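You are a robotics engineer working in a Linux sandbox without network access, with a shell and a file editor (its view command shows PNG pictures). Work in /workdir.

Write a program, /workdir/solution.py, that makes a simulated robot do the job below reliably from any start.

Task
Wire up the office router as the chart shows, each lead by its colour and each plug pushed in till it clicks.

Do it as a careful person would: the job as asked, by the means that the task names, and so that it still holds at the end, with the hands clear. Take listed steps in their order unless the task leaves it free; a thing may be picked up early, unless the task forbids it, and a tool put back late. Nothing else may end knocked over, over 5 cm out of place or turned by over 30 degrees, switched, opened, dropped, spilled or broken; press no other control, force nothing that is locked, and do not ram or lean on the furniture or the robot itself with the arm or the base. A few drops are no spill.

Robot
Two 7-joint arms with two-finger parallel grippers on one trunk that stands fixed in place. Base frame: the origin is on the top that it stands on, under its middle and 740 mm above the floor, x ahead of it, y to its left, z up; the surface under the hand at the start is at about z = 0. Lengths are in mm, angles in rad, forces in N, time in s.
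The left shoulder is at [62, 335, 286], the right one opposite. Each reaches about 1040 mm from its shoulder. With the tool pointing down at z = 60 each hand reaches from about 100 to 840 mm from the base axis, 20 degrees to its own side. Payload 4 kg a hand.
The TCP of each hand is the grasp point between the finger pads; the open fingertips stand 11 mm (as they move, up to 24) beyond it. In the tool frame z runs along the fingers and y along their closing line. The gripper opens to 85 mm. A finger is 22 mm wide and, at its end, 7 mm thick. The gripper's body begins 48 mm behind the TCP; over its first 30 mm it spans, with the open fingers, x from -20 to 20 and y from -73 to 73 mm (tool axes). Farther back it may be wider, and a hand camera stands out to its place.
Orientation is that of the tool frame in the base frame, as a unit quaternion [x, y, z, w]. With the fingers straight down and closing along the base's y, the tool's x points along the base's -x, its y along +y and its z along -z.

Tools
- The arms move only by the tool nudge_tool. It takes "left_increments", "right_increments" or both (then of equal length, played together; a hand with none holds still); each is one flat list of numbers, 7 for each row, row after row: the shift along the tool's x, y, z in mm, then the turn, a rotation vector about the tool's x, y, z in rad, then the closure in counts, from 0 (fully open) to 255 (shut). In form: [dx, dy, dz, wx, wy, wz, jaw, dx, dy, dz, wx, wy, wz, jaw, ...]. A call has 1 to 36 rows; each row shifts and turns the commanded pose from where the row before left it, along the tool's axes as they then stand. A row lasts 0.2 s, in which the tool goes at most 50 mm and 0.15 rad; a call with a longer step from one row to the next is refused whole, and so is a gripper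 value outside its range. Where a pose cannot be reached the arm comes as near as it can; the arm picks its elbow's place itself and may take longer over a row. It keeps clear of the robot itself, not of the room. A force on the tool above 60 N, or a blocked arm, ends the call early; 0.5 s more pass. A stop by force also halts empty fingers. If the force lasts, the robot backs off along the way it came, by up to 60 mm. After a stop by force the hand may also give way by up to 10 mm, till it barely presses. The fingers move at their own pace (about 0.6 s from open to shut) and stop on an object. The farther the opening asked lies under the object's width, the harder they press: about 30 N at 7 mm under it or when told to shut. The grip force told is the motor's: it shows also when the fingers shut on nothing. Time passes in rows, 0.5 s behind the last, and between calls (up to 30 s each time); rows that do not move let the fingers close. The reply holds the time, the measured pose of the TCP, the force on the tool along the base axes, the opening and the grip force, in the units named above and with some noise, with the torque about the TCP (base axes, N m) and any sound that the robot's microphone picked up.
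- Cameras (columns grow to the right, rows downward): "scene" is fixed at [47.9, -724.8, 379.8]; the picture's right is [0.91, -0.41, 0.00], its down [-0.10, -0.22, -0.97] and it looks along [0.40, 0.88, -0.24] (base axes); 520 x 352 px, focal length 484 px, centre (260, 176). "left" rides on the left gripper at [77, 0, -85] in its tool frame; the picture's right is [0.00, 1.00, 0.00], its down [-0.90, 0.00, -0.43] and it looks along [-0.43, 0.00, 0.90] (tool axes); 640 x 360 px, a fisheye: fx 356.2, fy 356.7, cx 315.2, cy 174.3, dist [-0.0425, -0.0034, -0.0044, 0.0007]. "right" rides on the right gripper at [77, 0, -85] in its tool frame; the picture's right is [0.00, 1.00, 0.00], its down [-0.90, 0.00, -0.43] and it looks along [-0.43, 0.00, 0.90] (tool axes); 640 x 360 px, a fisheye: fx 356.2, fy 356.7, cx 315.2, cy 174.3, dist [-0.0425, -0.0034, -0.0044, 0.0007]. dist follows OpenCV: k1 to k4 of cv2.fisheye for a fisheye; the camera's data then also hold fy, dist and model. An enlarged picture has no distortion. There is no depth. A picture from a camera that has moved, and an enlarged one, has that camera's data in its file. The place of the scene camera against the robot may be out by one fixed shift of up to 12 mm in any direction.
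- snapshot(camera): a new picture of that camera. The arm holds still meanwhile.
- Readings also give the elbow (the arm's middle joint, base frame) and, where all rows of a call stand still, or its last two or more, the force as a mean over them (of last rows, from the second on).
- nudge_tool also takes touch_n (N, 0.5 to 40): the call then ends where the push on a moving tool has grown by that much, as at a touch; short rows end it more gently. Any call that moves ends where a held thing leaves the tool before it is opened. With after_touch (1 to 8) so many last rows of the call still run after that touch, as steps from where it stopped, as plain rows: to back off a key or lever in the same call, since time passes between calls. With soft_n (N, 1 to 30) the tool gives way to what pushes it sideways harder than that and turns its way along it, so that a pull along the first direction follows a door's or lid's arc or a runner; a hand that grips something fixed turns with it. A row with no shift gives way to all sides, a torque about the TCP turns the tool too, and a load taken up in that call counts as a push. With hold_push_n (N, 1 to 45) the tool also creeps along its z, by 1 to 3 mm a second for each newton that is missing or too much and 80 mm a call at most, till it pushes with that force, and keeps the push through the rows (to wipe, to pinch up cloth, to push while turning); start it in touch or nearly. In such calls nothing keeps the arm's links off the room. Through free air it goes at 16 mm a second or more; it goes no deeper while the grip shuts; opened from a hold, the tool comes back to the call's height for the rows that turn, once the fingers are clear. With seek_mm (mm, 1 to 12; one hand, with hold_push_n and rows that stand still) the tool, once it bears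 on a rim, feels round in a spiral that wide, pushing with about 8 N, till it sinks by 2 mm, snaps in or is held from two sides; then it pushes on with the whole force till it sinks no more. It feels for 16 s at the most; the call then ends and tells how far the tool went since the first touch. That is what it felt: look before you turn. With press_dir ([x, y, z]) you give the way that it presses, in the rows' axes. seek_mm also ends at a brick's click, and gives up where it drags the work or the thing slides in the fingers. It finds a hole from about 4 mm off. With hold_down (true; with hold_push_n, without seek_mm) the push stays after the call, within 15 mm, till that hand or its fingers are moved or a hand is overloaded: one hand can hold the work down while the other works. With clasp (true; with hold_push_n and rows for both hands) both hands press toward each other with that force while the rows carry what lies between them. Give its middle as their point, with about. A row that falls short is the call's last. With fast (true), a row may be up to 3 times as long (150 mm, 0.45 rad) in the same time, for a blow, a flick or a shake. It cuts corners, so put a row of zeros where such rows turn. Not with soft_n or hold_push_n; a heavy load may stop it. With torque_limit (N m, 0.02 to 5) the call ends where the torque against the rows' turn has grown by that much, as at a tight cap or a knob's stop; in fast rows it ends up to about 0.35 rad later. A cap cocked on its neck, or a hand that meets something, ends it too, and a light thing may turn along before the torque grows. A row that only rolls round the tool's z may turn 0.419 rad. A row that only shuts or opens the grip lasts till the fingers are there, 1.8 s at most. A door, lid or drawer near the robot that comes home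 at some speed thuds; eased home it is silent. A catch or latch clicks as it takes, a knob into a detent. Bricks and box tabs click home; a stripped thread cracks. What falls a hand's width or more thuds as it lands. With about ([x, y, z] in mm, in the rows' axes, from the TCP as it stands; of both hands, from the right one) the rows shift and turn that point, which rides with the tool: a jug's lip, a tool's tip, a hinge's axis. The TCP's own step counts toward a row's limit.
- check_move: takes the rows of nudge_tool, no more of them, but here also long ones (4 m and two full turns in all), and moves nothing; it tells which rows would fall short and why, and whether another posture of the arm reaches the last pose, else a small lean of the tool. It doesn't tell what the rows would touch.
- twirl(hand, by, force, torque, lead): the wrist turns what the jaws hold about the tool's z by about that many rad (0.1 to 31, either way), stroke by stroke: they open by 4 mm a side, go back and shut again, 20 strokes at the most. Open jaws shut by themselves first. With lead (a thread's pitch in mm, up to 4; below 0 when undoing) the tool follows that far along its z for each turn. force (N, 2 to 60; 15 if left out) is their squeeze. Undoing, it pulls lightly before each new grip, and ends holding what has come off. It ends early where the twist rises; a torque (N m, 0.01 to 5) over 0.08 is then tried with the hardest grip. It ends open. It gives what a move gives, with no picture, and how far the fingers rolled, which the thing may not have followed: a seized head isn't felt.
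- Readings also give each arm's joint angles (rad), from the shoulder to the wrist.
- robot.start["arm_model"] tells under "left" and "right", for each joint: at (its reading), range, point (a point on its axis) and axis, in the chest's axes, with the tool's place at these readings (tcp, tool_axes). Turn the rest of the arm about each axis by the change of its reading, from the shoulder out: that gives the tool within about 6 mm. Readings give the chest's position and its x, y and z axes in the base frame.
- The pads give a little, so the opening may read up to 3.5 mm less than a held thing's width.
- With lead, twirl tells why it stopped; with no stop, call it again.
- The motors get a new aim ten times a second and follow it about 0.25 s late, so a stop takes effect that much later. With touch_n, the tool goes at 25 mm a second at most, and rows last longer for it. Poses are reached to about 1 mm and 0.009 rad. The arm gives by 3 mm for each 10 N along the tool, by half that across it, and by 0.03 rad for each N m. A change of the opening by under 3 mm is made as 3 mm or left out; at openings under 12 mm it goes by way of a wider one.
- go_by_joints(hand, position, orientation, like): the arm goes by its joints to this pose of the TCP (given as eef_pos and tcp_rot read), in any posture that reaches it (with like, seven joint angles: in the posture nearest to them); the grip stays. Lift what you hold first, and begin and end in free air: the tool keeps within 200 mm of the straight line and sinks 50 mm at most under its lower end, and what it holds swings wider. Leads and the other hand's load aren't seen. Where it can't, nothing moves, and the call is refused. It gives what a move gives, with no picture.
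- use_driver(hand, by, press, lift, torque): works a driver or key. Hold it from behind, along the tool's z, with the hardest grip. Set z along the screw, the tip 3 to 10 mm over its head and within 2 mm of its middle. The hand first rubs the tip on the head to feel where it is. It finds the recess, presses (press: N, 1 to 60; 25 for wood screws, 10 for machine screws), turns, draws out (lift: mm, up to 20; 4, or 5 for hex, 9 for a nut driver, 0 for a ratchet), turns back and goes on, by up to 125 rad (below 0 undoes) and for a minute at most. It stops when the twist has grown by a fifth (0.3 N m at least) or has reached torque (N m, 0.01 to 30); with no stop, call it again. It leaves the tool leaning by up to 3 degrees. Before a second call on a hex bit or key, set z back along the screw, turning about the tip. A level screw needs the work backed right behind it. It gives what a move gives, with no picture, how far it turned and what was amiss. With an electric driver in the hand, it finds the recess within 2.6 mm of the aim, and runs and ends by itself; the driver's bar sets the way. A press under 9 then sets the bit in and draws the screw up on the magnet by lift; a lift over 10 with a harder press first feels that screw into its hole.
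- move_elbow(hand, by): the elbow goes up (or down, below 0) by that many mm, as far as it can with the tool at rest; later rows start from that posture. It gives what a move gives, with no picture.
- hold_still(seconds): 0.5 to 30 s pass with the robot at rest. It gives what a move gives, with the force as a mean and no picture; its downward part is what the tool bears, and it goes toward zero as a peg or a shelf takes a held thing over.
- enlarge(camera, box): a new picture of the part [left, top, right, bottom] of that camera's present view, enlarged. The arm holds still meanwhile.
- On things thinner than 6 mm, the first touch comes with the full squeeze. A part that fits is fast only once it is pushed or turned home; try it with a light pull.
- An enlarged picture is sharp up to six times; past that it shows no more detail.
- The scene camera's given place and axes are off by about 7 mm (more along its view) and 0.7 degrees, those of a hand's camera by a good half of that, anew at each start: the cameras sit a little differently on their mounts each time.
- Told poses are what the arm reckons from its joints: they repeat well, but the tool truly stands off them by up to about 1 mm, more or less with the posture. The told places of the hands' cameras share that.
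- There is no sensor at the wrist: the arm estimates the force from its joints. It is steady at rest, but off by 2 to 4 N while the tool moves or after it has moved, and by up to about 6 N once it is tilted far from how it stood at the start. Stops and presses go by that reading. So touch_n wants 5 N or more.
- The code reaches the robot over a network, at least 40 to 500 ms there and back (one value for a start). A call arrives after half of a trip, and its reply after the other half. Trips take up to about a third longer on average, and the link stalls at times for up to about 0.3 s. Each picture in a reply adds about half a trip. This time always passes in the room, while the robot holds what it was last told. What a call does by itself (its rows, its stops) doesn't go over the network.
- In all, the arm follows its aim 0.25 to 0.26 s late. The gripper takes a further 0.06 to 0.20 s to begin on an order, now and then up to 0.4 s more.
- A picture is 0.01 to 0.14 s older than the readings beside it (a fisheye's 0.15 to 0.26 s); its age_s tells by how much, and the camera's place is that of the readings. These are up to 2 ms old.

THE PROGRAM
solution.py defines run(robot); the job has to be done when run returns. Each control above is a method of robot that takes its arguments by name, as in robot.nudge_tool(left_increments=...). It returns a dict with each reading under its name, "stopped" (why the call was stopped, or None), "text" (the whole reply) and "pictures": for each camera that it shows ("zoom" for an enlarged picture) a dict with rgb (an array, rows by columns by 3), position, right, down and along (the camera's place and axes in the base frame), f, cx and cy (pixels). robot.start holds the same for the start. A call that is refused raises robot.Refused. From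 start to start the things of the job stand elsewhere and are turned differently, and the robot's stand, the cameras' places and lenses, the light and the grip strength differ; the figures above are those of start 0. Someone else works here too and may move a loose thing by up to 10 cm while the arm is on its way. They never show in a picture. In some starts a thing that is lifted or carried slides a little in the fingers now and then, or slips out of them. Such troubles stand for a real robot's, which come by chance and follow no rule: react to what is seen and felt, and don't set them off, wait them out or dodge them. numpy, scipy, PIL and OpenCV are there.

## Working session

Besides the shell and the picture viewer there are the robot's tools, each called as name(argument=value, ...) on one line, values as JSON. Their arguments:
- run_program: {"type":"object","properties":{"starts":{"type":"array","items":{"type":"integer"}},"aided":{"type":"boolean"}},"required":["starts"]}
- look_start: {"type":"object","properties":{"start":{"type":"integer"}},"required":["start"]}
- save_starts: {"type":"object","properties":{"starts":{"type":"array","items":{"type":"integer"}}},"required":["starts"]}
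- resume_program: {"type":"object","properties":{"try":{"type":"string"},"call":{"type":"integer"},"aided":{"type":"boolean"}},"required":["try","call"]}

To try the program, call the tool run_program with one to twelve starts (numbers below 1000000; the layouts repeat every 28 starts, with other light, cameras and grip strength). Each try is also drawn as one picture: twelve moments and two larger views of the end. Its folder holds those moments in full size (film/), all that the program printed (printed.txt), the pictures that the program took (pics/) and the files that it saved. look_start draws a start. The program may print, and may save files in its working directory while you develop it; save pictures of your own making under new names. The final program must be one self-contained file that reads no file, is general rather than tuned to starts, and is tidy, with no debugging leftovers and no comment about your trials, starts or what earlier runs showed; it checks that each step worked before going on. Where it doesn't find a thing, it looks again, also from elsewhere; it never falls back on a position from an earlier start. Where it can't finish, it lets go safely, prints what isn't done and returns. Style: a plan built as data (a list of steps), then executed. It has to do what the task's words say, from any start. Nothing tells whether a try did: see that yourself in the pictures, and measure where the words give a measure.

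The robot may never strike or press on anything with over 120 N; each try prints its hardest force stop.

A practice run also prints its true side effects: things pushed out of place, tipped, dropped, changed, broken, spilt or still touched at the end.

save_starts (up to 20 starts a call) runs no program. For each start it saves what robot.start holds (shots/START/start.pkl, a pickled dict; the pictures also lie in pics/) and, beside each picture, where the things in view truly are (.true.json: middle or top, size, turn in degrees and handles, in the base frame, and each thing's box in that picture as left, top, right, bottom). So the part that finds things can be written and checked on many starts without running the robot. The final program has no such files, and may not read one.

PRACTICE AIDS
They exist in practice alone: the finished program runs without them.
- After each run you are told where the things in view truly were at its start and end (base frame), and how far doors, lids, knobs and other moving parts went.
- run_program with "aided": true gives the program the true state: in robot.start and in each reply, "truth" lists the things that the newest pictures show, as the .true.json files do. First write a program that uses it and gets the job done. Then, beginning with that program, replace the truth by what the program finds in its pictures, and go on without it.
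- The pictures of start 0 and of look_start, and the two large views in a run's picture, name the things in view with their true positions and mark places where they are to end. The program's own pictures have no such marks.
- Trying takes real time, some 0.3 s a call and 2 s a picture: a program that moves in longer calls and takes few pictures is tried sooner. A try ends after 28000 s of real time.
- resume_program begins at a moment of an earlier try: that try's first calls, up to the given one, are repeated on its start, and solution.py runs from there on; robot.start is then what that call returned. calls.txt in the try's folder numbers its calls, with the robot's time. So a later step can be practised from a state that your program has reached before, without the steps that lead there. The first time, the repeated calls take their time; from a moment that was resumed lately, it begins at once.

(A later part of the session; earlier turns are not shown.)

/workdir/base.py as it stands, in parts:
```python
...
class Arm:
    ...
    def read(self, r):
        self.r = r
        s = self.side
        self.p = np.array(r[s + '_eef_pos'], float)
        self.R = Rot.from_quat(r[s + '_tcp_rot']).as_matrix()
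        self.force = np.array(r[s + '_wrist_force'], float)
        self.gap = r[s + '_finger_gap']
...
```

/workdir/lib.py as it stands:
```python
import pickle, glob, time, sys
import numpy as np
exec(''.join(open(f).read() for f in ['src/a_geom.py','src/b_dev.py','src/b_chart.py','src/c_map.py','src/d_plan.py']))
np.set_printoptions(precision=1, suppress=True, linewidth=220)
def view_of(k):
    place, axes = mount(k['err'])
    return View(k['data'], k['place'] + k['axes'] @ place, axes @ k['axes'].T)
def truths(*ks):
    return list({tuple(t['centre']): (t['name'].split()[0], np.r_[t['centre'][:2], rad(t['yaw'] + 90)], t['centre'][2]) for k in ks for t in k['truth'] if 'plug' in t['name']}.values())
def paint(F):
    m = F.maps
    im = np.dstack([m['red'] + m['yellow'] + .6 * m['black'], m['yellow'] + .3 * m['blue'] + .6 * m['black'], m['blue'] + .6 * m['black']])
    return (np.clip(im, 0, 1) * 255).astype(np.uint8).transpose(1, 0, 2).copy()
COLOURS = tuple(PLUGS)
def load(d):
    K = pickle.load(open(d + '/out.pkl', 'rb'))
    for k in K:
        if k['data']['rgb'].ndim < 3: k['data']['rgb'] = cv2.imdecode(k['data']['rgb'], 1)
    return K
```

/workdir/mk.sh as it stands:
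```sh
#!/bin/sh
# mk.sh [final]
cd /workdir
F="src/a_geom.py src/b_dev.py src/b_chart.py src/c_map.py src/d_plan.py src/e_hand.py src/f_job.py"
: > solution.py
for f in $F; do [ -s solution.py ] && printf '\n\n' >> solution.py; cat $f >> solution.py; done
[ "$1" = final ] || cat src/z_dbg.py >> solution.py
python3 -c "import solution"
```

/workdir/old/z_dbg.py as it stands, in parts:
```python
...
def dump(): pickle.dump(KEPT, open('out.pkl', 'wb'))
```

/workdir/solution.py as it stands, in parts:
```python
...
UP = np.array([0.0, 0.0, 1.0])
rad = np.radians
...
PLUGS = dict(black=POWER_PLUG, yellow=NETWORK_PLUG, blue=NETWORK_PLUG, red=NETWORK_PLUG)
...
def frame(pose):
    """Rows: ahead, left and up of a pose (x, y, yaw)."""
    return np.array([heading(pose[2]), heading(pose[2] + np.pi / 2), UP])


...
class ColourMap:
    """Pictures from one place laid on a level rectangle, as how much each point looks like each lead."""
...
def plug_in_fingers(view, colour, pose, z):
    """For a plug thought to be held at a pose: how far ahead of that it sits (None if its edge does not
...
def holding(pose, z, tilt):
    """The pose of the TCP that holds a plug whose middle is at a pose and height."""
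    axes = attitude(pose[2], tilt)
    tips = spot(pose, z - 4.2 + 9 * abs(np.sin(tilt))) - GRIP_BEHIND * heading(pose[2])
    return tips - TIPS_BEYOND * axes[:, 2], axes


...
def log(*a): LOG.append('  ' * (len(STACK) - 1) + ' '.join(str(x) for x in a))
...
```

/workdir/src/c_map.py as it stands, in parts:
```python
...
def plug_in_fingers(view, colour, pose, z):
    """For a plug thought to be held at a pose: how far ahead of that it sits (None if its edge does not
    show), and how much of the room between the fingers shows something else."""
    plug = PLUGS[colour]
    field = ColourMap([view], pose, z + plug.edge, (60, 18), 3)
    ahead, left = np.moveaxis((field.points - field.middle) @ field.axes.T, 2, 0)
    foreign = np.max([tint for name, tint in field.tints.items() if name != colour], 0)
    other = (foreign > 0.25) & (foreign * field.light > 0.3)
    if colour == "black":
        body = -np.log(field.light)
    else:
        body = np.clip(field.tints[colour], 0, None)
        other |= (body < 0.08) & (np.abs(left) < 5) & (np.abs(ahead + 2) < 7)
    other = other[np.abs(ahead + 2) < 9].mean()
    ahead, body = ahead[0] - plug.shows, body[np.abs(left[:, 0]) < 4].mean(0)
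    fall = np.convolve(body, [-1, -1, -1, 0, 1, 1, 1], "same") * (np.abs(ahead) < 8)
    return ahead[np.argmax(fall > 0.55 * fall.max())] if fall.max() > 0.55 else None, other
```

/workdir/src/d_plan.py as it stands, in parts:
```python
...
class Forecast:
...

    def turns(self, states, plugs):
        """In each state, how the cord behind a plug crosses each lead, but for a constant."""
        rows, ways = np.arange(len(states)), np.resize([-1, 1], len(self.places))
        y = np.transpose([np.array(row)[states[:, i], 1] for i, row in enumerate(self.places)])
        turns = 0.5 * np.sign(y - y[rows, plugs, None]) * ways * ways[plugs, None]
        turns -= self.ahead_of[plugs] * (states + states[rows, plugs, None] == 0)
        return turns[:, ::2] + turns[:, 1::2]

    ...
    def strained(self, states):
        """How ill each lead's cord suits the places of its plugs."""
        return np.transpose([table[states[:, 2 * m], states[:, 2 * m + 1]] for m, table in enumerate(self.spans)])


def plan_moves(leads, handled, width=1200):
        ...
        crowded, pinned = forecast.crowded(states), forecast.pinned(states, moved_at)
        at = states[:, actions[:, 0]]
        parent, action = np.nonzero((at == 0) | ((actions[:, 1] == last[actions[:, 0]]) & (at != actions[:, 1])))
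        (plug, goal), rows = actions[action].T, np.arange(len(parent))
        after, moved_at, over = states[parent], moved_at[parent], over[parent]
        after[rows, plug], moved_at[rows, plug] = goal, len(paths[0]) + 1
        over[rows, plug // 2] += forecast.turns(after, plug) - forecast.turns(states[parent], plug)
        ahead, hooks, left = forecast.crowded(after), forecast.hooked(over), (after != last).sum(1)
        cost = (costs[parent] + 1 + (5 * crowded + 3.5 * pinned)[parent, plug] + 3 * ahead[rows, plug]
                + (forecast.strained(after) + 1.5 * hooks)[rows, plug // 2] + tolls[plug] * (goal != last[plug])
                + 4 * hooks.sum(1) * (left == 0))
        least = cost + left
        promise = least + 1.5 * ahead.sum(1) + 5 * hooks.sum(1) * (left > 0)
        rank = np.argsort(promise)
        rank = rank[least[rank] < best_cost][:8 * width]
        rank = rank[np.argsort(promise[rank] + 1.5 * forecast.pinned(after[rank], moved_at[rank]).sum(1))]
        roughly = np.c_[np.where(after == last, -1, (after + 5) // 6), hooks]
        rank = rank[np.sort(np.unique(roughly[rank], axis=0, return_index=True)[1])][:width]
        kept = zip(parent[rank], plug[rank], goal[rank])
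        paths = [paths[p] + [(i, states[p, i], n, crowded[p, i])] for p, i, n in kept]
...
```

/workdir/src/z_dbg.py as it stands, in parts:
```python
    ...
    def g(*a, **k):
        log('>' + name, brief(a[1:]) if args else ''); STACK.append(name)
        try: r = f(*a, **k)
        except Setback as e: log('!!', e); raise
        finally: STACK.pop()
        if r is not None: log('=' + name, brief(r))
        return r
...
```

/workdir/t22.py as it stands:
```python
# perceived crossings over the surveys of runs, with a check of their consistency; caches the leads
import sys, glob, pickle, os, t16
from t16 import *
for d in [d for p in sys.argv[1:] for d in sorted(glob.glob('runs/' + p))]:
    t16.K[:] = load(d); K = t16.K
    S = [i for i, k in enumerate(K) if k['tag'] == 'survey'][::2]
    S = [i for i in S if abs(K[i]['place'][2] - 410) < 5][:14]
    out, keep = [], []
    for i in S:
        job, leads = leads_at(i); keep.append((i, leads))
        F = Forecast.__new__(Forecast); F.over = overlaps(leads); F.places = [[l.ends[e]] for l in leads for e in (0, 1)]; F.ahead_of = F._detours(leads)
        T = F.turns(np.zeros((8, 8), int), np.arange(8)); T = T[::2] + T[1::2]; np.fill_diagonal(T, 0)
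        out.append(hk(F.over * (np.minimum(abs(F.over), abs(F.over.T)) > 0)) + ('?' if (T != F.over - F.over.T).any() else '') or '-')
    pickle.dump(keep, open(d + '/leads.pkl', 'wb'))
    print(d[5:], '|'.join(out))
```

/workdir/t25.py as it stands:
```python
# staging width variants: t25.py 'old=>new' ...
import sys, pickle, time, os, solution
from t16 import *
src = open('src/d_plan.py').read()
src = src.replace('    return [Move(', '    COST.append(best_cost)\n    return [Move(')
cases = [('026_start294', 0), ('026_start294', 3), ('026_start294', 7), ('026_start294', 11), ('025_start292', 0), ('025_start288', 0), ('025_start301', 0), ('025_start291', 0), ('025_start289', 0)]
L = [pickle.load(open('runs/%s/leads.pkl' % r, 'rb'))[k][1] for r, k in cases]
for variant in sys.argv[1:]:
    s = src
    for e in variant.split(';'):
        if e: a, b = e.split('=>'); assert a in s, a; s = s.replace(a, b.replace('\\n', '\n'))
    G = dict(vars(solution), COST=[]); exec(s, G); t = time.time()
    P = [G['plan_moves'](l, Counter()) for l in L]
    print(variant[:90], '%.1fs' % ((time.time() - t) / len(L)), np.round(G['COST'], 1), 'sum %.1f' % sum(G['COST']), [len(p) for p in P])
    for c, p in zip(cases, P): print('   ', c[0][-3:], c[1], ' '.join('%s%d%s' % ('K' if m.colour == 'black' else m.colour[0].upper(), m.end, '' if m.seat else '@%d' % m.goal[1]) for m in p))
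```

View /workdir/v/a.png

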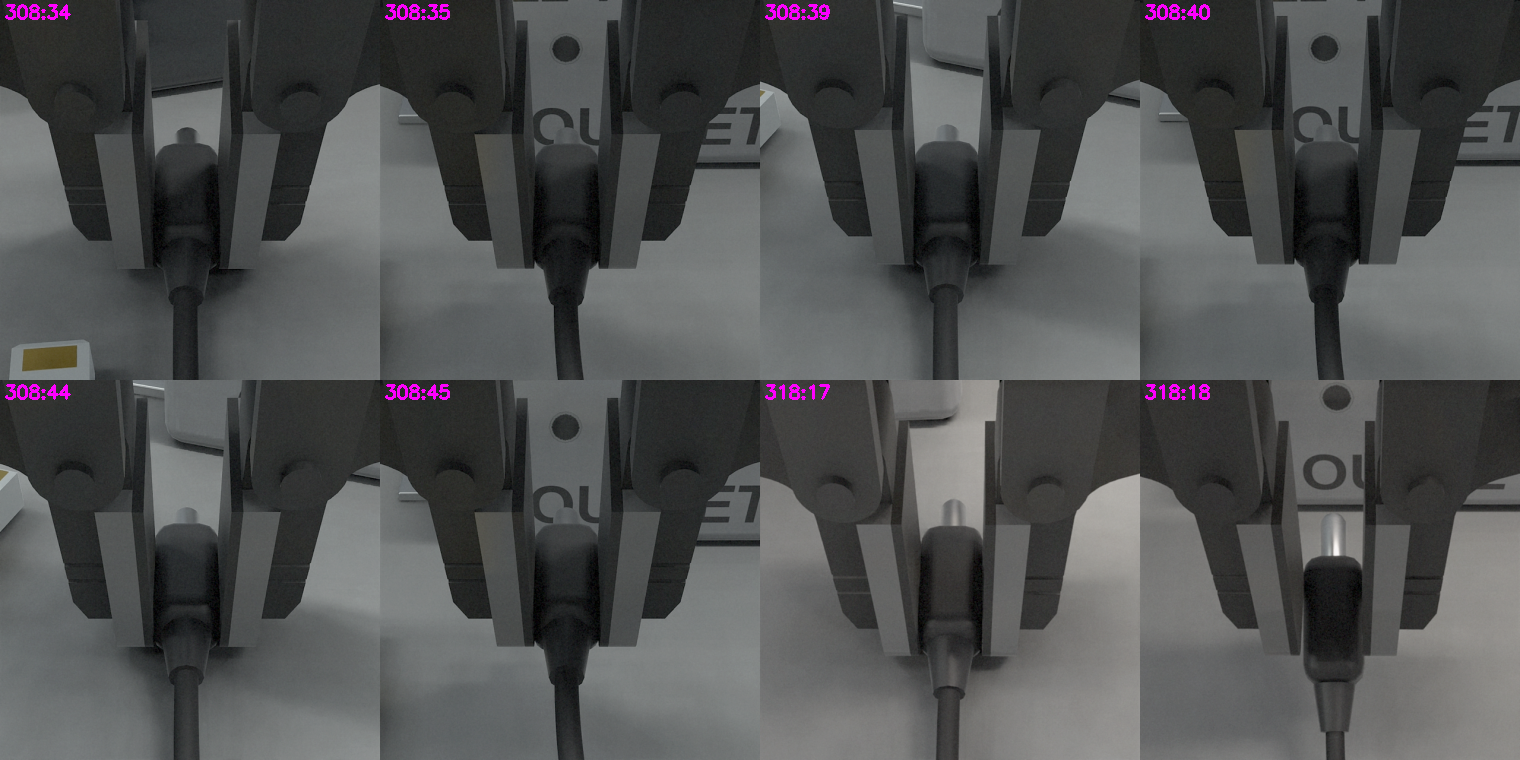

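```bash
cd /workdir && cat > t26.py <<'E'
# in-hand data set -> inhand2.pkl
import re, glob, pickle, solution
from solution import *
from lib import load, view_of
D = []
for d in sorted(glob.glob('runs/01[7-9]_*') + glob.glob('runs/02*')):
    try: L = open(d + '/log.txt').read(); K = load(d)
    except Exception as e: continue
    for m in re.finditer(r'( *)>inspect \[Grasp\((\w+) t(-?\d+) [^)]*\), (\w+), ([-\d.]+)(?:, ([-\d.]+))?\]\n *pic (\d+)', L):
        k = K[int(m[7])]; tilt = rad(int(m[3])); th = float(m[5]); colour = m[4]
        yaw = np.arctan2(-k['axes'][0, 1], k['axes'][1, 1])
        middle = k['place'] - holding([0, 0, yaw], 0, tilt)[0] - th * UP
        T = [t for t in k['truth'] or [] if t['name'] == colour + ' plug' and np.linalg.norm(t['centre'] - middle) < 25]
        true = None if not T else (*(frame([0, 0, yaw]) @ (T[0]['centre'] - middle)), T[0]['tilt'] - 90)
        D.append(dict(run=d[5:], pic=int(m[7]), colour=colour, second=m[6] is not None, k={**k, 'truth': None}, pose=np.r_[middle[:2], yaw], z=middle[2], true=true))
for e in D: e['k']['data'] = dict(e['k']['data'], rgb=cv2.imencode('.png', e['k']['data']['rgb'])[1])
pickle.dump(D, open('inhand2.pkl', 'wb')); print(len(D), Counter(e['colour'] for e in D))
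E
python3 t26.py; cat > t27.py <<'E'
import pickle
from solution import *
from lib import view_of
D = pickle.load(open('inhand2.pkl', 'rb'))
P = []
for e in D:
    e['k']['data']['rgb'] = cv2.imdecode(e['k']['data']['rgb'], 1); v = view_of(e['k']); plug = PLUGS[e['colour']]
    e['now'] = plug_in_fingers(v, e['colour'], e['pose'], e['z'])[0]
    f = ColourMap([v], e['pose'], e['z'] + plug.edge, (60, 18), 3)
    e['img'] = -np.log(f.light) if e['colour'] == 'black' else np.clip(f.tints[e['colour']], 0, None)
    P.append({k: x for k, x in e.items() if k != 'k'})
pickle.dump(P, open('prof.pkl', 'wb'))
E
python3 t27.py; python3 - <<'E'
import pickle, numpy as np
np.set_printoptions(precision=1, suppress=True, linewidth=220)
P = pickle.load(open('/workdir/prof.pkl', 'rb'))
for c in 'black yellow blue red'.split():
    Q = [e for e in P if e['colour'] == c and e['true']]
    print(c, len(Q), 'none', sum(e['now'] is None for e in Q))
    for e in Q:
        if e['now'] is not None and abs(e['now'] - e['true'][0]) > 2 and (c == 'black' or abs(e['now'] - e['true'][0]) > 3): print('  ', e['run'], e['pic'], e['second'], '%.1f' % e['now'], np.array(e['true']))
E
```

```text
1065 Counter({'black': 310, 'red': 257, 'blue': 256, 'yellow': 242})
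black 310 none 6
   017_start64 38 False -5.1 [-1.7  0.8  0.6  0. ]
   017_start93 24 False -7.7 [-0.5  0.2  0.2  0. ]
   018_start107 15 False 1.6 [-0.7 -0.2  0.7  0. ]
   018_start107 16 True 1.6 [-0.9 -0.7  0.2  0. ]
   018_start84 19 False 0.9 [-1.3 -0.4  0.6  0. ]
   019_start89 39 False 1.9 [-0.5 -0.   0.7  0. ]
   020_start99 43 False 0.3 [-1.8 -0.2  0.1  0. ]
   025_start289 26 False -7.7 [-0.1 -0.7  0.3  0. ]
   025_start290 23 True 0.9 [-1.2  0.3  0.6  0. ]
   025_start292 110 False 1.3 [-0.9  0.1  1.6  5. ]
   025_start292 112 True 1.3 [-0.9 -0.2  1.1  5. ]
   025_start292 121 False 3.9 [-2.  -0.1  2.4  9. ]
   025_start292 122 True 4.3 [-1.8 -0.5  2.7  9. ]
   025_start292 123 True -7.7 [-11.2  -0.5   1.6  35. ]
   025_start292 127 False 2.9 [-1.4 -0.2  2.3 14. ]
   025_start292 128 True 2.6 [-1.5  0.1  3.3 13. ]
   025_start292 133 False 3.9 [-1.1 -0.1  3.4 18. ]
   025_start292 134 True 3.9 [-1.6  0.1  3.8 18. ]
   025_start292 141 False 3.9 [-1.8 -1.3  4.5 19. ]
   025_start292 142 True 3.9 [-1.5 -0.5  4.  19. ]
   025_start292 152 False 4.6 [-3.  -0.8  5.5 23. ]
   025_start292 153 True 2.3 [-2.8 -0.2  6.  23. ]
   025_start292 159 False 3.3 [-2.1 -0.5  2.7 17. ]
   025_start292 160 True 3.3 [-1.  -1.   3.2 18. ]
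   025_start292 165 False 7.3 [-2.  -0.2  7.  25. ]
   025_start292 169 False 3.9 [-1.5 -0.9  3.5 20. ]
   025_start292 170 True 3.9 [-1.5 -1.1  3.1 20. ]
   025_start292 175 False 6.3 [-3.1 -0.5  7.4 27. ]
   025_start292 179 False 4.6 [-1.9 -0.6  4.7 21. ]
   025_start292 180 True 4.6 [-2.2 -0.7  5.8 21. ]
   025_start292 181 True -5.4 [-7.7 -0.8  5.6 51. ]
   025_start292 187 False 7.3 [-3.1 -0.   8.2 30. ]
   025_start292 191 False 5.6 [-3.6 -1.   7.3 28. ]
   025_start292 195 False 5.6 [-2.3 -0.4  5.6 23. ]
   025_start292 199 False 3.9 [-2.7 -0.7  4.6 22. ]
   025_start292 200 True 1.9 [-2.3 -0.1  4.4 22. ]
   025_start292 205 False 6.9 [-2.9 -0.9  6.5 29. ]
   025_start292 209 False 5.3 [-2.7 -0.8  5.6 24. ]
   025_start292 210 True 2.9 [-2.3 -0.2  5.6 24. ]
   025_start292 216 False 3.9 [-1.6 -0.5  3.5 16. ]
   025_start292 217 True 3.9 [-1.4 -0.2  3.7 16. ]
   025_start292 222 False 5.9 [-3.3 -0.7  7.4 28. ]
   025_start292 226 False 7.3 [-3.9 -1.3  8.8 30. ]
   025_start292 230 False 4.6 [-2.3 -0.6  4.3 21. ]
   025_start292 231 True 4.9 [-2.1 -0.5  4.1 21. ]
   025_start292 236 False 3.6 [-3.9 -0.6  9.4 32. ]
   025_start292 237 True 3.3 [-3.9 -1.2  8.5 32. ]
   025_start292 238 True -0.7 [-8.2 -0.4 10.  51. ]
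   025_start292 244 False 4.3 [-3.9 -0.8  8.6 31. ]
   025_start292 245 True 3.6 [-3.7 -1.   9.3 31. ]
   025_start292 249 False 6.6 [-3.4 -0.4  8.5 29. ]
   025_start292 253 False 7.3 [-3.  -0.8  8.4 30. ]
   025_start292 257 False 6.9 [-3.6 -1.   8.5 29. ]
   026_start292 35 False 1.3 [-1.8  0.5  3.3 -2. ]
   027_start308 35 True -7.7 [ 0.3  0.7 -0.8  0. ]
   027_start308 40 True -7.7 [0.2 0.6 1.  0. ]
   027_start317 26 False -7.7 [-0.9  0.1  0.4  0. ]
   027_start317 43 False -0.4 [ 1.7 -0.2  0.2  0. ]
   027_start317 44 True -0.4 [ 2.7 -0.5 -0.1  0. ]
   027_start318 18 True -7.7 [  0.2  -0.2 -10.9  23. ]
   027_start320 138 False 2.3 [-1.5 -0.3  1.3  7. ]
   027_start322 39 True 0.9 [-1.1  0.4  0.8  0. ]
yellow 242 none 0
blue 256 none 10
   019_start89 54 False 2.1 [-1.9 -0.8  2.2  8. ]
   019_start89 55 True 2.4 [-1.4 -0.8  1.9  8. ]
   025_start295 64 False 1.1 [-2.4 -1.6  0.1  0. ]
   025_start295 65 True 1.4 [-2.1 -0.9  0.4  0. ]
   027_start317 34 False -2.6 [ 2.8 -1.5 -0.2  0. ]
   027_start317 48 False -0.9 [ 2.3 -1.1  0.5  0. ]
   027_start317 49 True -0.9 [ 2.9 -0.3 -0.   0. ]
   027_start317 53 False -0.9 [3.2 0.3 0.6 0. ]
   027_start317 54 True -1.2 [ 2.4 -0.8  0.3  0. ]
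red 257 none 0
   025_start294 107 False 1.8 [-1.7 -0.6  1.5 -9. ]
   025_start294 108 True 1.4 [-1.9 -0.   2.4 -9. ]
   025_start295 55 True 2.1 [-1.6 -0.3 -0.2  0. ]
   027_start317 58 False -0.6 [ 3.4 -0.5  0.4  0. ]
   027_start317 59 True -0.6 [ 2.6 -0.5  0.2  0. ]
```

```bash
cd /workdir && cat > t28.py <<'E'
import pickle, numpy as np, cv2, sys
P = pickle.load(open('prof.pkl', 'rb'))
want = [a.split(':') for a in sys.argv[1:]]
o = []
for r, p in want:
    e = next(e for e in P if e['run'].endswith('start' + r[4:]) and e['run'][:3] == r[:3] and e['pic'] == int(p))
    im = e['img']; g = cv2.resize(np.clip((im.max() - im) / np.ptp(im) * 255, 0, 255).astype(np.uint8), None, fx=2, fy=2)
    pl = np.full((140, g.shape[1]), 255, np.uint8); left = np.arange(54) / 3 - 9
    for sel, col in (np.abs(left) < 4, 0), ((np.abs(left) > 3) & (np.abs(left) < 5), 150):
        b = im[sel].mean(0); y = 135 - (b - im.min()) / np.ptp(im) * 130
        cv2.polylines(pl, [np.int32(np.c_[np.arange(180) * 2, y])], False, col)
    for a in -8, 0, 8: cv2.line(pl, (int((30 + 12.4 + a) * 6), 0), (int((30 + 12.4 + a) * 6), 140), 200)
    cv2.putText(pl, '%s:%s %s' % (r, p, e['now'] and round(e['now'], 1)), (3, 130), 0, .45, 0)
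    o.append(np.pad(np.vstack([g, pl]), 3))
while len(o) % 4: o.append(o[0] * 0)
cv2.imwrite('v/a.png', np.vstack([np.hstack(o[i:i + 4]) for i in range(0, len(o), 4)]))
E
python3 - <<'E'
import pickle
print([(e['run'], e['pic']) for e in pickle.load(open('/workdir/prof.pkl', 'rb')) if e['now'] is None and e['colour'] == 'black'])
E
python3 t28.py 017_64:38 017_93:24 025_289:26 027_308:35 027_308:40 027_308:45 027_308:34 027_317:26 027_318:18 027_318:17 025_292:123 025_292:181
```

```text
[('019_start89', 40), ('019_start98', 65), ('020_start105', 54), ('025_start288', 41), ('025_start301', 41), ('026_start294', 81)]
```

View /workdir/v/a.png

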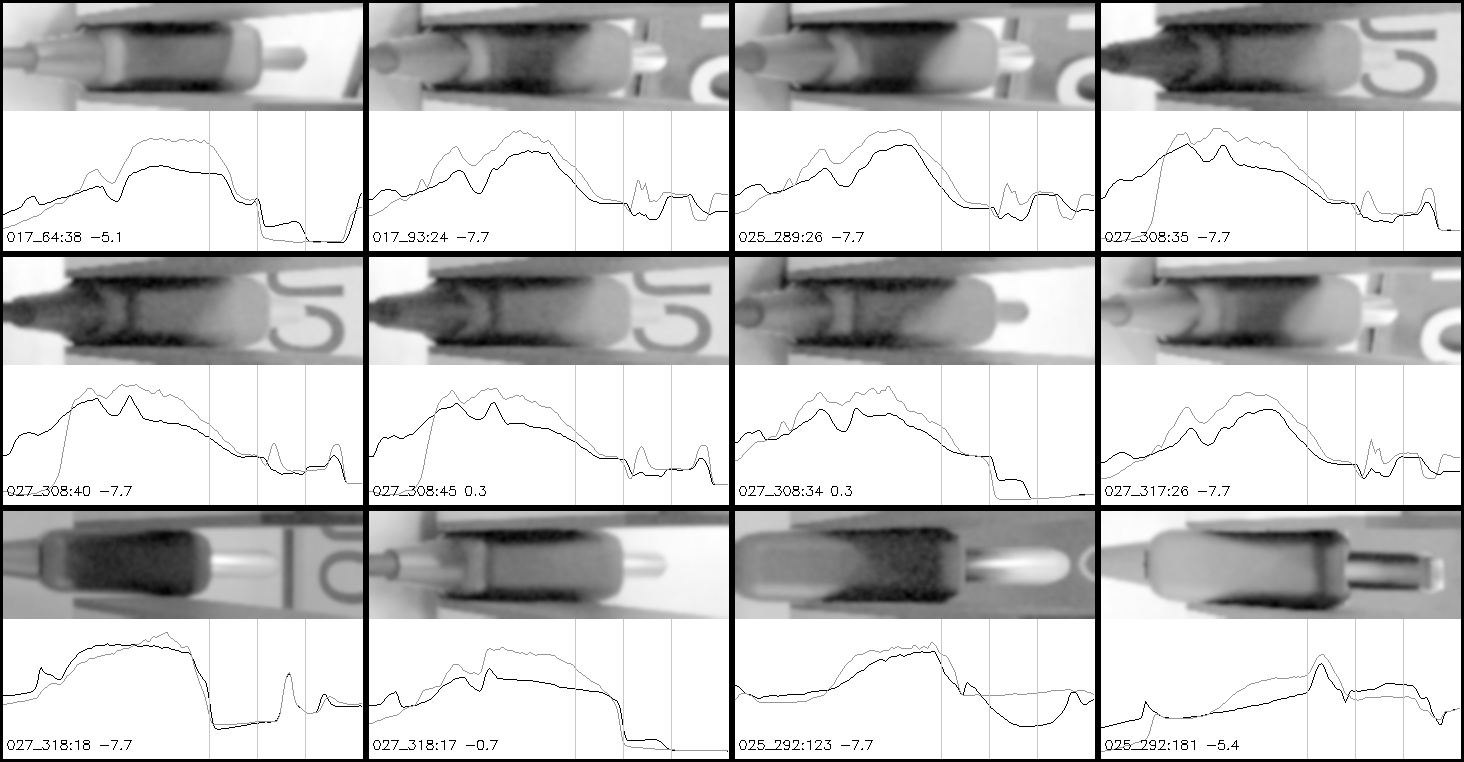

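```bash
cd /workdir && cat > t29.py <<'E'
import pickle, numpy as np
from scipy.ndimage import white_tophat
from solution import PLUGS
np.set_printoptions(precision=1, suppress=True, linewidth=220)
P = [e for e in pickle.load(open('prof.pkl', 'rb')) if e['true']]
left = np.arange(54) / 3 - 9
def est(e, power, hat, rel, floor, w=4):
    a = np.arange(180) / 3 - 30 - PLUGS[e['colour']].shows
    b = e['img']
    if power and e['colour'] == 'black': b = -np.exp(-b * power) / power
    b = b[np.abs(left) < w].mean(0)
    f = np.convolve(b, [-1, -1, -1, 0, 1, 1, 1], 'same')
    if hat: f = white_tophat(np.maximum(f, 0), hat)
    f = f * (np.abs(a) < 8)
    return a[np.argmax(f > rel * f.max())] if f.max() > floor else None
# remove each run's and side's own offset
for cfg in [(0, 0, .55, .55), (0, 11, .55, .35), (0, 9, .55, .3), (1, 0, .55, .2), (1, 11, .55, .12), (1, 11, .55, .2), (.5, 11, .55, .2), (1, 9, .55, .12), (1, 11, .7, .12)]:
    line = ''
    for grp in (['black'], ['yellow', 'blue', 'red']):
        Q = [e for e in P if e['colour'] in grp and abs(e['true'][3]) < 4 and abs(e['true'][2]) < 3 and not e['run'].endswith('317') or e['colour'] in grp and e['run'].endswith('317') and e['colour'] == 'black']
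        E = [est(e, *cfg) for e in Q]; d = np.array([x - e['true'][0] for x, e in zip(E, Q) if x is not None]); m = np.median(d)
        line += ' | n %d none %d med %.2f mad %.2f bad %s' % (len(Q), E.count(None), m, np.abs(d - m).mean(), ['%s:%d %.1f' % (e['run'], e['pic'], x) for x, e in zip(E, Q) if x is not None and abs(x - e['true'][0] - m) > 3.3][:7])
    print(cfg, line)
    print('      slid:', [(e['pic'], est(e, *cfg) and round(est(e, *cfg), 1)) for e in P if e['true'][0] < -5 or e['true'][2] < -4])
E
python3 t29.py
```

```text
(0, 0, 0.55, 0.55)  | n 233 none 6 med 0.37 mad 0.72 bad ['017_start64:38 -5.1', '017_start93:24 -7.7', '025_start289:26 -7.7', '027_start317:26 -7.7', '027_start317:44 -0.4'] | n 693 none 1 med 0.09 mad 0.63 bad ['025_start295:55 2.1', '025_start295:64 1.1', '025_start295:65 1.4']
      slid: [(62, np.float64(-7.9)), (123, np.float64(-7.7)), (129, np.float64(-7.1)), (135, np.float64(-6.4)), (143, np.float64(-6.4)), (161, np.float64(-5.7)), (171, np.float64(-7.7)), (181, np.float64(-5.4)), (201, np.float64(-6.4)), (218, np.float64(-6.7)), (232, np.float64(-5.4)), (238, np.float64(-0.7)), (18, np.float64(-7.7))]
(0, 11, 0.55, 0.35)  | n 233 none 5 med 0.43 mad 0.62 bad ['027_start317:44 -0.4'] | n 693 none 0 med 0.09 mad 0.63 bad ['025_start295:55 2.1', '025_start295:64 1.1', '025_start295:65 1.4']
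      slid: [(62, np.float64(-7.9)), (123, np.float64(-7.7)), (129, np.float64(-7.1)), (135, np.float64(-6.1)), (143, np.float64(-6.4)), (161, np.float64(-5.7)), (171, np.float64(-7.4)), (181, np.float64(-5.1)), (201, np.float64(-6.4)), (218, np.float64(-6.4)), (232, np.float64(-5.4)), (238, np.float64(-0.4)), (18, np.float64(-7.7))]
(0, 9, 0.55, 0.3)  | n 233 none 5 med 0.43 mad 0.61 bad ['027_start317:44 -0.4'] | n 693 none 0 med 0.10 mad 0.63 bad ['025_start295:55 2.1', '025_start295:64 1.1', '025_start295:65 1.4']
      slid: [(62, np.float64(-7.9)), (123, np.float64(-7.7)), (129, np.float64(6.9)), (135, np.float64(-6.1)), (143, np.float64(-6.4)), (161, np.float64(-5.7)), (171, np.float64(-7.4)), (181, np.float64(-5.1)), (201, np.float64(-6.4)), (218, np.float64(-4.1)), (232, np.float64(-5.1)), (238, np.float64(-0.4)), (18, np.float64(-7.7))]
(1, 0, 0.55, 0.2)  | n 233 none 0 med 0.46 mad 0.77 bad ['019_start98:65 -7.7', '020_start105:54 -7.7', '025_start288:41 -7.7', '025_start301:41 -7.7', '026_start294:81 -7.7', '027_start317:44 -0.4'] | n 693 none 0 med 0.09 mad 0.63 bad ['025_start295:55 2.1', '025_start295:64 1.1', '025_start295:65 1.4']
      slid: [(62, np.float64(-7.9)), (123, np.float64(-2.1)), (129, np.float64(6.9)), (135, np.float64(-6.1)), (143, np.float64(-6.4)), (161, np.float64(-5.7)), (171, np.float64(-7.7)), (181, np.float64(-5.1)), (201, np.float64(-6.1)), (218, np.float64(-4.4)), (232, np.float64(-5.1)), (238, np.float64(-0.1)), (18, np.float64(-7.7))]
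(1, 11, 0.55, 0.12)  | n 233 none 0 med 0.49 mad 0.62 bad [] | n 693 none 0 med 0.09 mad 0.63 bad ['025_start295:55 2.1', '025_start295:64 1.1', '025_start295:65 1.4']
      slid: [(62, np.float64(-7.9)), (123, np.float64(-7.7)), (129, np.float64(6.9)), (135, np.float64(-5.7)), (143, np.float64(-6.1)), (161, np.float64(-5.4)), (171, np.float64(-7.4)), (181, np.float64(-4.7)), (201, np.float64(-3.7)), (218, np.float64(-4.4)), (232, np.float64(-2.7)), (238, np.float64(1.9)), (18, np.float64(-7.7))]
(1, 11, 0.55, 0.2)  | n 233 none 1 med 0.49 mad 0.62 bad [] | n 693 none 0 med 0.09 mad 0.63 bad ['025_start295:55 2.1', '025_start295:64 1.1', '025_start295:65 1.4']
      slid: [(62, np.float64(-7.9)), (123, np.float64(-7.7)), (129, np.float64(6.9)), (135, np.float64(-5.7)), (143, np.float64(-6.1)), (161, np.float64(-5.4)), (171, np.float64(-7.4)), (181, np.float64(-4.7)), (201, np.float64(-3.7)), (218, np.float64(-4.4)), (232, np.float64(-2.7)), (238, np.float64(1.9)), (18, np.float64(-7.7))]
(0.5, 11, 0.55, 0.2)  | n 233 none 1 med 0.44 mad 0.61 bad ['027_start317:44 -0.4'] | n 693 none 0 med 0.09 mad 0.63 bad ['025_start295:55 2.1', '025_start295:64 1.1', '025_start295:65 1.4']
      slid: [(62, np.float64(-7.9)), (123, np.float64(-7.7)), (129, np.float64(-5.1)), (135, np.float64(-6.1)), (143, np.float64(-6.4)), (161, np.float64(-5.7)), (171, np.float64(-7.4)), (181, np.float64(-5.1)), (201, np.float64(-6.1)), (218, np.float64(-6.1)), (232, np.float64(-5.1)), (238, np.float64(1.9)), (18, np.float64(-7.7))]
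(1, 9, 0.55, 0.12)  | n 233 none 0 med 0.51 mad 0.62 bad [] | n 693 none 0 med 0.10 mad 0.63 bad ['025_start295:55 2.1', '025_start295:64 1.1', '025_start295:65 1.4']
      slid: [(62, np.float64(-7.9)), (123, np.float64(-7.7)), (129, np.float64(6.9)), (135, np.float64(-5.7)), (143, np.float64(-6.1)), (161, np.float64(-5.4)), (171, np.float64(-7.4)), (181, np.float64(-4.7)), (201, np.float64(-3.7)), (218, np.float64(-4.4)), (232, np.float64(-2.7)), (238, np.float64(1.9)), (18, np.float64(-7.7))]
(1, 11, 0.7, 0.12)  | n 233 none 0 med 0.67 mad 0.61 bad ['027_start317:44 -0.1'] | n 693 none 0 med 0.23 mad 0.62 bad ['025_start295:55 2.4', '025_start295:65 1.4']
      slid: [(62, np.float64(-7.9)), (123, np.float64(-5.4)), (129, np.float64(6.9)), (135, np.float64(-5.7)), (143, np.float64(-6.1)), (161, np.float64(-5.4)), (171, np.float64(-7.4)), (181, np.float64(-2.4)), (201, np.float64(-3.4)), (218, np.float64(-4.4)), (232, np.float64(-2.7)), (238, np.float64(2.3)), (18, np.float64(-7.7))]
```

```bash
cd /workdir && sed -n 1,30p src/a_geom.py && python3 - <<'E'
p='src/c_map.py'; s=open(p).read()
s=s.replace('''    fall = np.convolve(body, [-1, -1, -1, 0, 1, 1, 1], "same") * (np.abs(ahead) < 8)
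    return ahead[np.argmax(fall > 0.55 * fall.max())] if fall.max() > 0.55 else None, other''','''    fall = np.maximum(np.convolve(body, [-1, -1, -1, 0, 1, 1, 1], "same"), 0)
    sharp = white_tophat(fall, 11) * (np.abs(ahead) < 8)
    return ahead[np.argmax(sharp > 0.55 * sharp.max())] if sharp.max() > 0.35 else None, other''')
s=s.replace('''    """For a plug thought to be held at a pose: how far ahead of that it sits (None if its edge does not
    show), and how much of the room between the fingers shows something else."""''','''    """For a plug thought to be held at a pose: how far ahead of that it sits (None if no edge shows that is
    sharper than a shadow's), and how much of the room between the fingers shows something else."""''')
open(p,'w').write(s)
E
```

```text
"""Wire up the office router as its chart shows.

The hand cameras read the chart and find the sockets. Then the leads on the desk are surveyed, a list of
moves is planned that keeps their cords out of each other's way, and each plug is pushed in till it clicks.
Lengths are in mm, angles in rad and forces in N; a pose on the desk is x, y and yaw.
"""
from collections import Counter, defaultdict, namedtuple
from functools import cache
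from itertools import combinations, product

import cv2
import numpy as np
from scipy.optimize import least_squares, linear_sum_assignment, minimize
from scipy.spatial.transform import Rotation

# ---- Geometry and cameras ----

UP = np.array([0.0, 0.0, 1.0])
rad = np.radians


def heading(yaw):
    return np.array([np.cos(yaw), np.sin(yaw), 0.0])


def wrap(angle):
    return (angle + np.pi) % (2 * np.pi) - np.pi


def attitude(yaw=0.0, tilt=0.0, roll=0.0):
```

```bash
cd /workdir && python3 - <<'E'
p='src/a_geom.py'; s=open(p).read()
s=s.replace("from scipy.optimize", "from scipy.ndimage import white_tophat\nfrom scipy.optimize"); open(p,'w').write(s)
p='src/d_plan.py'; s=open(p).read()
s=s.replace('''    def turns(self, states, plugs):
        """In each state, how the cord behind a plug crosses each lead, but for a constant."""
        rows, ways = np.arange(len(states)), np.resize([-1, 1], len(self.places))
        y = np.transpose([np.array(row)[states[:, i], 1] for i, row in enumerate(self.places)])
''','''    def leftward(self, states):
        """How far to the left each plug lies."""
        return np.transpose([np.array(row)[states[:, i], 1] for i, row in enumerate(self.places)])

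    def turns(self, states, plugs):
        """In each state, how the cord behind a plug crosses each lead, but for a constant."""
        rows, ways, y = np.arange(len(states)), np.resize([-1, 1], len(self.places)), self.leftward(states)
''')
s=s.replace('''        cost = (costs[parent] + 1 + (5 * crowded + 3.5 * pinned)[parent, plug] + 3 * ahead[rows, plug]
                + (forecast.strained(after) + 1.5 * hooks)[rows, plug // 2] + tolls[plug] * (goal != last[plug])
                + 4 * hooks.sum(1) * (left == 0))
''','''        outward = (forecast.leftward(after)[rows, plug] - forecast.leftward(states)[parent, plug]) * (-1) ** plug
        cost = (costs[parent] + 1 + (5 * crowded + 3.5 * pinned)[parent, plug] + 3 * ahead[rows, plug]
                + forecast.strained(after)[rows, plug // 2] + tolls[plug] * (goal != last[plug])
                + hooks[rows, plug // 2] * (1.5 + np.maximum(outward, 0) / 15) + 4 * hooks.sum(1) * (left == 0))
''')
open(p,'w').write(s)
E
./mk.sh; python3 t22.py 027_start320 | cut -c1-200; sed -i "s/^cases = .*/cases = eval(os.environ['C'])/" t25.py
export C="[('027_start320', k) for k in (0, 1, 2)] + [('026_start292', k) for k in (0, 1)]"; (python3 t25.py '0) / 15)=>0) / 1500)' > v/a.txt 2>&1) & python3 t25.py '' '0) / 15)=>0) / 7)'; wait; cat v/a.txt
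```

```text
027_start320 KB(-1,-1) KR(-1,-1)|KR(-1,-1)|KR(-1,-1)|KR(-1,-1)|KR(-1,-1)|KR(-1,-1)|KR(-1,-1)|KR(-1,-1)|KR(-1,-1)|KR(-1,-1)|KR(-1,-1)|KR(-1,-1)|KR(-1,-1)|KR(-1,-1)
 11.5s [48.8 35.6 35.9 56.2 32.8] sum 209.3 [13, 12, 12, 14, 11]
    320 0 B0@55 R0@92 Y0@297 K0 K1@188 R0 B0 B1@-110 R1 B1 K1 Y1 Y0
    320 1 R0@92 Y0@297 K0 K1@148 R0 B0 R1@-270 K1 B1 R1 Y1 Y0
    320 2 R0@92 Y0@257 Y0 K0 K1@128 R0 B0 K1 R1@-270 B1 R1 Y1
    292 0 B0@-85 R0@72 K1@-12 B0 K0@123 Y0@297 Y0 K0 K1 B1@-90 R0 R1 B1 Y1
    292 1 R0@92 Y0 K0 K1@148 R0 R1@-290 B0 K1 Y1 B1 R1
0) / 15)=>0) / 7) 11.6s [47.1 37.2 35.9 54.7 32.8] sum 207.7 [12, 12, 12, 15, 11]
    320 0 B0@55 R0@92 K1@148 R0 B0 R1@-270 Y0 K0 B1 R1 K1 Y1
    320 1 R0@92 Y0@297 K0 K1@148 R0 B0 R1@-270 K1 B1 R1 Y1 Y0
    320 2 R0@92 Y0@257 Y0 K0 K1@128 R0 B0 K1 R1@-270 B1 R1 Y1
    292 0 B0@55 R0@92 Y0@297 K0@223 R1@-90 B1@-190 B1 K0 K1@148 R0 R1 B0 K1 Y1 Y0
    292 1 R0@92 Y0 K0 K1@148 R0 R1@-290 B0 K1 Y1 B1 R1
0) / 15)=>0) / 1500) 11.2s [42.2 29.7 28.6 43.2 29.2] sum 172.9 [13, 12, 11, 13, 12]
    320 0 B0@55 Y0@297 K0 R0@112 K1@188 R0 B1@-110 R1 B1 B0 K1 Y1 Y0
    320 1 Y0@297 K0 R0@112 K1@188 R0 B0 R1@-270 B1 R1 K1 Y1 Y0
    320 2 K0 R0@112 K1@188 R0 B0 R1@-270 B1 R1 K1 Y1 Y0
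    292 0 B0@55 Y0@297 K0 R0@112 K1@188 R0 B0 R1@-270 B1 R1 K1 Y1 Y0
    292 1 Y0@297 K0 R0@112 K1@188 R0 R1@-290 B0 B1 R1 K1 Y1 Y0
```

run_program(starts=[348,376,264,236], aided=true)

```text
start 348: the program ran to its end; ended at 797 s after 471 calls; force stops 0; side effects: none; picture: runs/028_start348/film.png
truly, at the start (base frame, mm): black lead middle [247.0, 8.0, 5.0]; black plug middle [326.0, 108.0, 7.0], turned -63.0 degrees; black plug middle [375.0, 10.0, 7.0], turned -64.0 degrees; yellow lead middle [218.0, 271.0, 3.0]; yellow plug middle [346.0, 252.0, 7.0], turned -124.0 degrees; yellow plug middle [285.0, 160.0, 7.0], turned -124.0 degrees; blue lead middle [187.0, -100.0, 4.0]; blue plug middle [312.0, -76.0, 7.0], turned -108.0 degrees; blue plug middle [287.0, -185.0, 7.0], turned -104.0 degrees; red lead middle [228.0, -82.0, 3.0]; red plug middle [347.0, -34.0, 7.0], turned -99.0 degrees; red plug middle [342.0, -146.0, 7.0], turned -93.0 degrees; chart middle [660.0, 18.0, 170.0], turned -86.0 degrees
truly, at the end (base frame, mm): black lead middle [321.0, 153.0, 19.0]; black plug middle [431.0, 243.0, 36.0], turned -90.0 degrees; black plug middle [431.0, 88.0, 36.0], turned -90.0 degrees; yellow lead middle [321.0, 134.0, 18.0]; yellow plug middle [433.0, 197.0, 36.0], turned -90.0 degrees; yellow plug middle [433.0, 45.0, 36.0], turned -90.0 degrees; blue lead middle [321.0, -86.0, 17.0]; blue plug middle [433.0, -5.0, 36.0], turned -90.0 degrees; blue plug middle [433.0, -170.0, 36.0], turned -90.0 degrees; red lead middle [330.0, -169.0, 20.0]; red plug middle [433.0, -48.0, 36.0], turned -90.0 degrees; red plug middle [433.0, -290.0, 36.0], turned -90.0 degrees; volume knob middle [395.0, -556.0, 8.0],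 turned 0.0 degrees; divide keycap middle [338.0, -556.0, 6.0], turned -81.0 degrees; four keycap middle [416.0, -608.0, 6.0], turned -89.0 degrees; times keycap middle [364.0, -608.0, 6.0], turned -100.0 degrees

start 376: the program ran to its end; ended at 924 s after 565 calls; force stops 0; side effects: none; picture: runs/028_start376/film.png
truly, at the start (base frame, mm): black lead middle [247.0, 8.0, 5.0]; black plug middle [326.0, 108.0, 7.0], turned -63.0 degrees; black plug middle [375.0, 10.0, 7.0], turned -64.0 degrees; yellow lead middle [218.0, 271.0, 3.0]; yellow plug middle [346.0, 252.0, 7.0], turned -124.0 degrees; yellow plug middle [285.0, 160.0, 7.0], turned -124.0 degrees; blue lead middle [187.0, -100.0, 4.0]; blue plug middle [312.0, -76.0, 7.0], turned -108.0 degrees; blue plug middle [287.0, -185.0, 7.0], turned -104.0 degrees; red lead middle [228.0, -82.0, 3.0]; red plug middle [347.0, -34.0, 7.0], turned -99.0 degrees; red plug middle [342.0, -146.0, 7.0], turned -93.0 degrees; chart middle [660.0, 18.0, 170.0], turned -86.0 degrees
truly, at the end (base frame, mm): black lead middle [320.0, 163.0, 16.0]; black plug middle [431.0, 243.0, 35.0], turned -90.0 degrees; black plug middle [431.0, 88.0, 36.0], turned -90.0 degrees; yellow lead middle [319.0, 119.0, 18.0]; yellow plug middle [433.0, 197.0, 36.0], turned -90.0 degrees; yellow plug middle [433.0, 45.0, 36.0], turned -90.0 degrees; blue lead middle [321.0, -91.0, 17.0]; blue plug middle [433.0, -5.0, 36.0], turned -90.0 degrees; blue plug middle [433.0, -170.0, 36.0], turned -90.0 degrees; red lead middle [330.0, -169.0, 20.0]; red plug middle [433.0, -48.0, 36.0], turned -90.0 degrees; red plug middle [433.0, -290.0, 36.0], turned -90.0 degrees; volume knob middle [395.0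, -556.0, 8.0], turned 0.0 degrees; divide keycap middle [338.0, -556.0, 6.0], turned -81.0 degrees; four keycap middle [416.0, -608.0, 6.0], turned -89.0 degrees; times keycap middle [364.0, -608.0, 6.0], turned -100.0 degrees

start 264: the program ran to its end; ended at 733 s after 480 calls; force stops 0; side effects: none; picture: runs/028_start264/film.png
truly, at the start (base frame, mm): black lead middle [247.0, 8.0, 5.0]; black plug middle [326.0, 108.0, 7.0], turned -63.0 degrees; black plug middle [375.0, 10.0, 7.0], turned -64.0 degrees; yellow lead middle [218.0, 271.0, 3.0]; yellow plug middle [346.0, 252.0, 7.0], turned -124.0 degrees; yellow plug middle [285.0, 160.0, 7.0], turned -124.0 degrees; blue lead middle [187.0, -100.0, 4.0]; blue plug middle [312.0, -76.0, 7.0], turned -108.0 degrees; blue plug middle [287.0, -185.0, 7.0], turned -104.0 degrees; red lead middle [228.0, -82.0, 3.0]; red plug middle [347.0, -34.0, 7.0], turned -99.0 degrees; red plug middle [342.0, -146.0, 7.0], turned -93.0 degrees; chart middle [660.0, 18.0, 170.0], turned -86.0 degrees
truly, at the end (base frame, mm): black lead middle [321.0, 152.0, 19.0]; black plug middle [431.0, 243.0, 36.0], turned -90.0 degrees; black plug middle [431.0, 88.0, 36.0], turned -90.0 degrees; yellow lead middle [321.0, 134.0, 18.0]; yellow plug middle [433.0, 197.0, 36.0], turned -90.0 degrees; yellow plug middle [433.0, 45.0, 36.0], turned -90.0 degrees; blue lead middle [321.0, -91.0, 17.0]; blue plug middle [433.0, -5.0, 36.0], turned -90.0 degrees; blue plug middle [433.0, -170.0, 36.0], turned -90.0 degrees; red lead middle [330.0, -169.0, 20.0]; red plug middle [433.0, -48.0, 36.0], turned -90.0 degrees; red plug middle [433.0, -290.0, 36.0], turned -90.0 degrees; volume knob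 middle [395.0, -556.0, 8.0], turned 0.0 degrees; divide keycap middle [338.0, -556.0, 6.0], turned -81.0 degrees; four keycap middle [416.0, -608.0, 6.0], turned -89.0 degrees; times keycap middle [364.0, -608.0, 6.0], turned -100.0 degrees

start 236: the program ran to its end; ended at 758 s after 491 calls; force stops 0; side effects: none; picture: runs/028_start236/film.png
truly, at the start (base frame, mm): black lead middle [247.0, 8.0, 5.0]; black plug middle [326.0, 108.0, 7.0], turned -63.0 degrees; black plug middle [375.0, 10.0, 7.0], turned -64.0 degrees; yellow lead middle [218.0, 271.0, 3.0]; yellow plug middle [346.0, 252.0, 7.0], turned -124.0 degrees; yellow plug middle [285.0, 160.0, 7.0], turned -124.0 degrees; blue lead middle [187.0, -100.0, 4.0]; blue plug middle [312.0, -76.0, 7.0], turned -108.0 degrees; blue plug middle [287.0, -185.0, 7.0], turned -104.0 degrees; red lead middle [228.0, -82.0, 3.0]; red plug middle [347.0, -34.0, 7.0], turned -99.0 degrees; red plug middle [342.0, -146.0, 7.0], turned -93.0 degrees; chart middle [660.0, 18.0, 170.0], turned -86.0 degrees
truly, at the end (base frame, mm): black lead middle [321.0, 153.0, 19.0]; black plug middle [431.0, 243.0, 36.0], turned -90.0 degrees; black plug middle [431.0, 88.0, 36.0], turned -90.0 degrees; yellow lead middle [321.0, 134.0, 18.0]; yellow plug middle [433.0, 197.0, 36.0], turned -90.0 degrees; yellow plug middle [433.0, 45.0, 36.0], turned -90.0 degrees; blue lead middle [320.0, -87.0, 18.0]; blue plug middle [433.0, -5.0, 36.0], turned -90.0 degrees; blue plug middle [433.0, -170.0, 36.0], turned -90.0 degrees; red lead middle [330.0, -170.0, 17.0]; red plug middle [433.0, -48.0, 36.0], turned -90.0 degrees; red plug middle [433.0, -290.0, 36.0], turned -90.0 degrees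; volume knob middle [395.0, -556.0, 8.0], turned 0.0 degrees; divide keycap middle [338.0, -556.0, 6.0], turned -81.0 degrees; four keycap middle [416.0, -608.0, 6.0], turned -89.0 degrees; times keycap middle [364.0, -608.0, 6.0], turned -100.0 degrees
```

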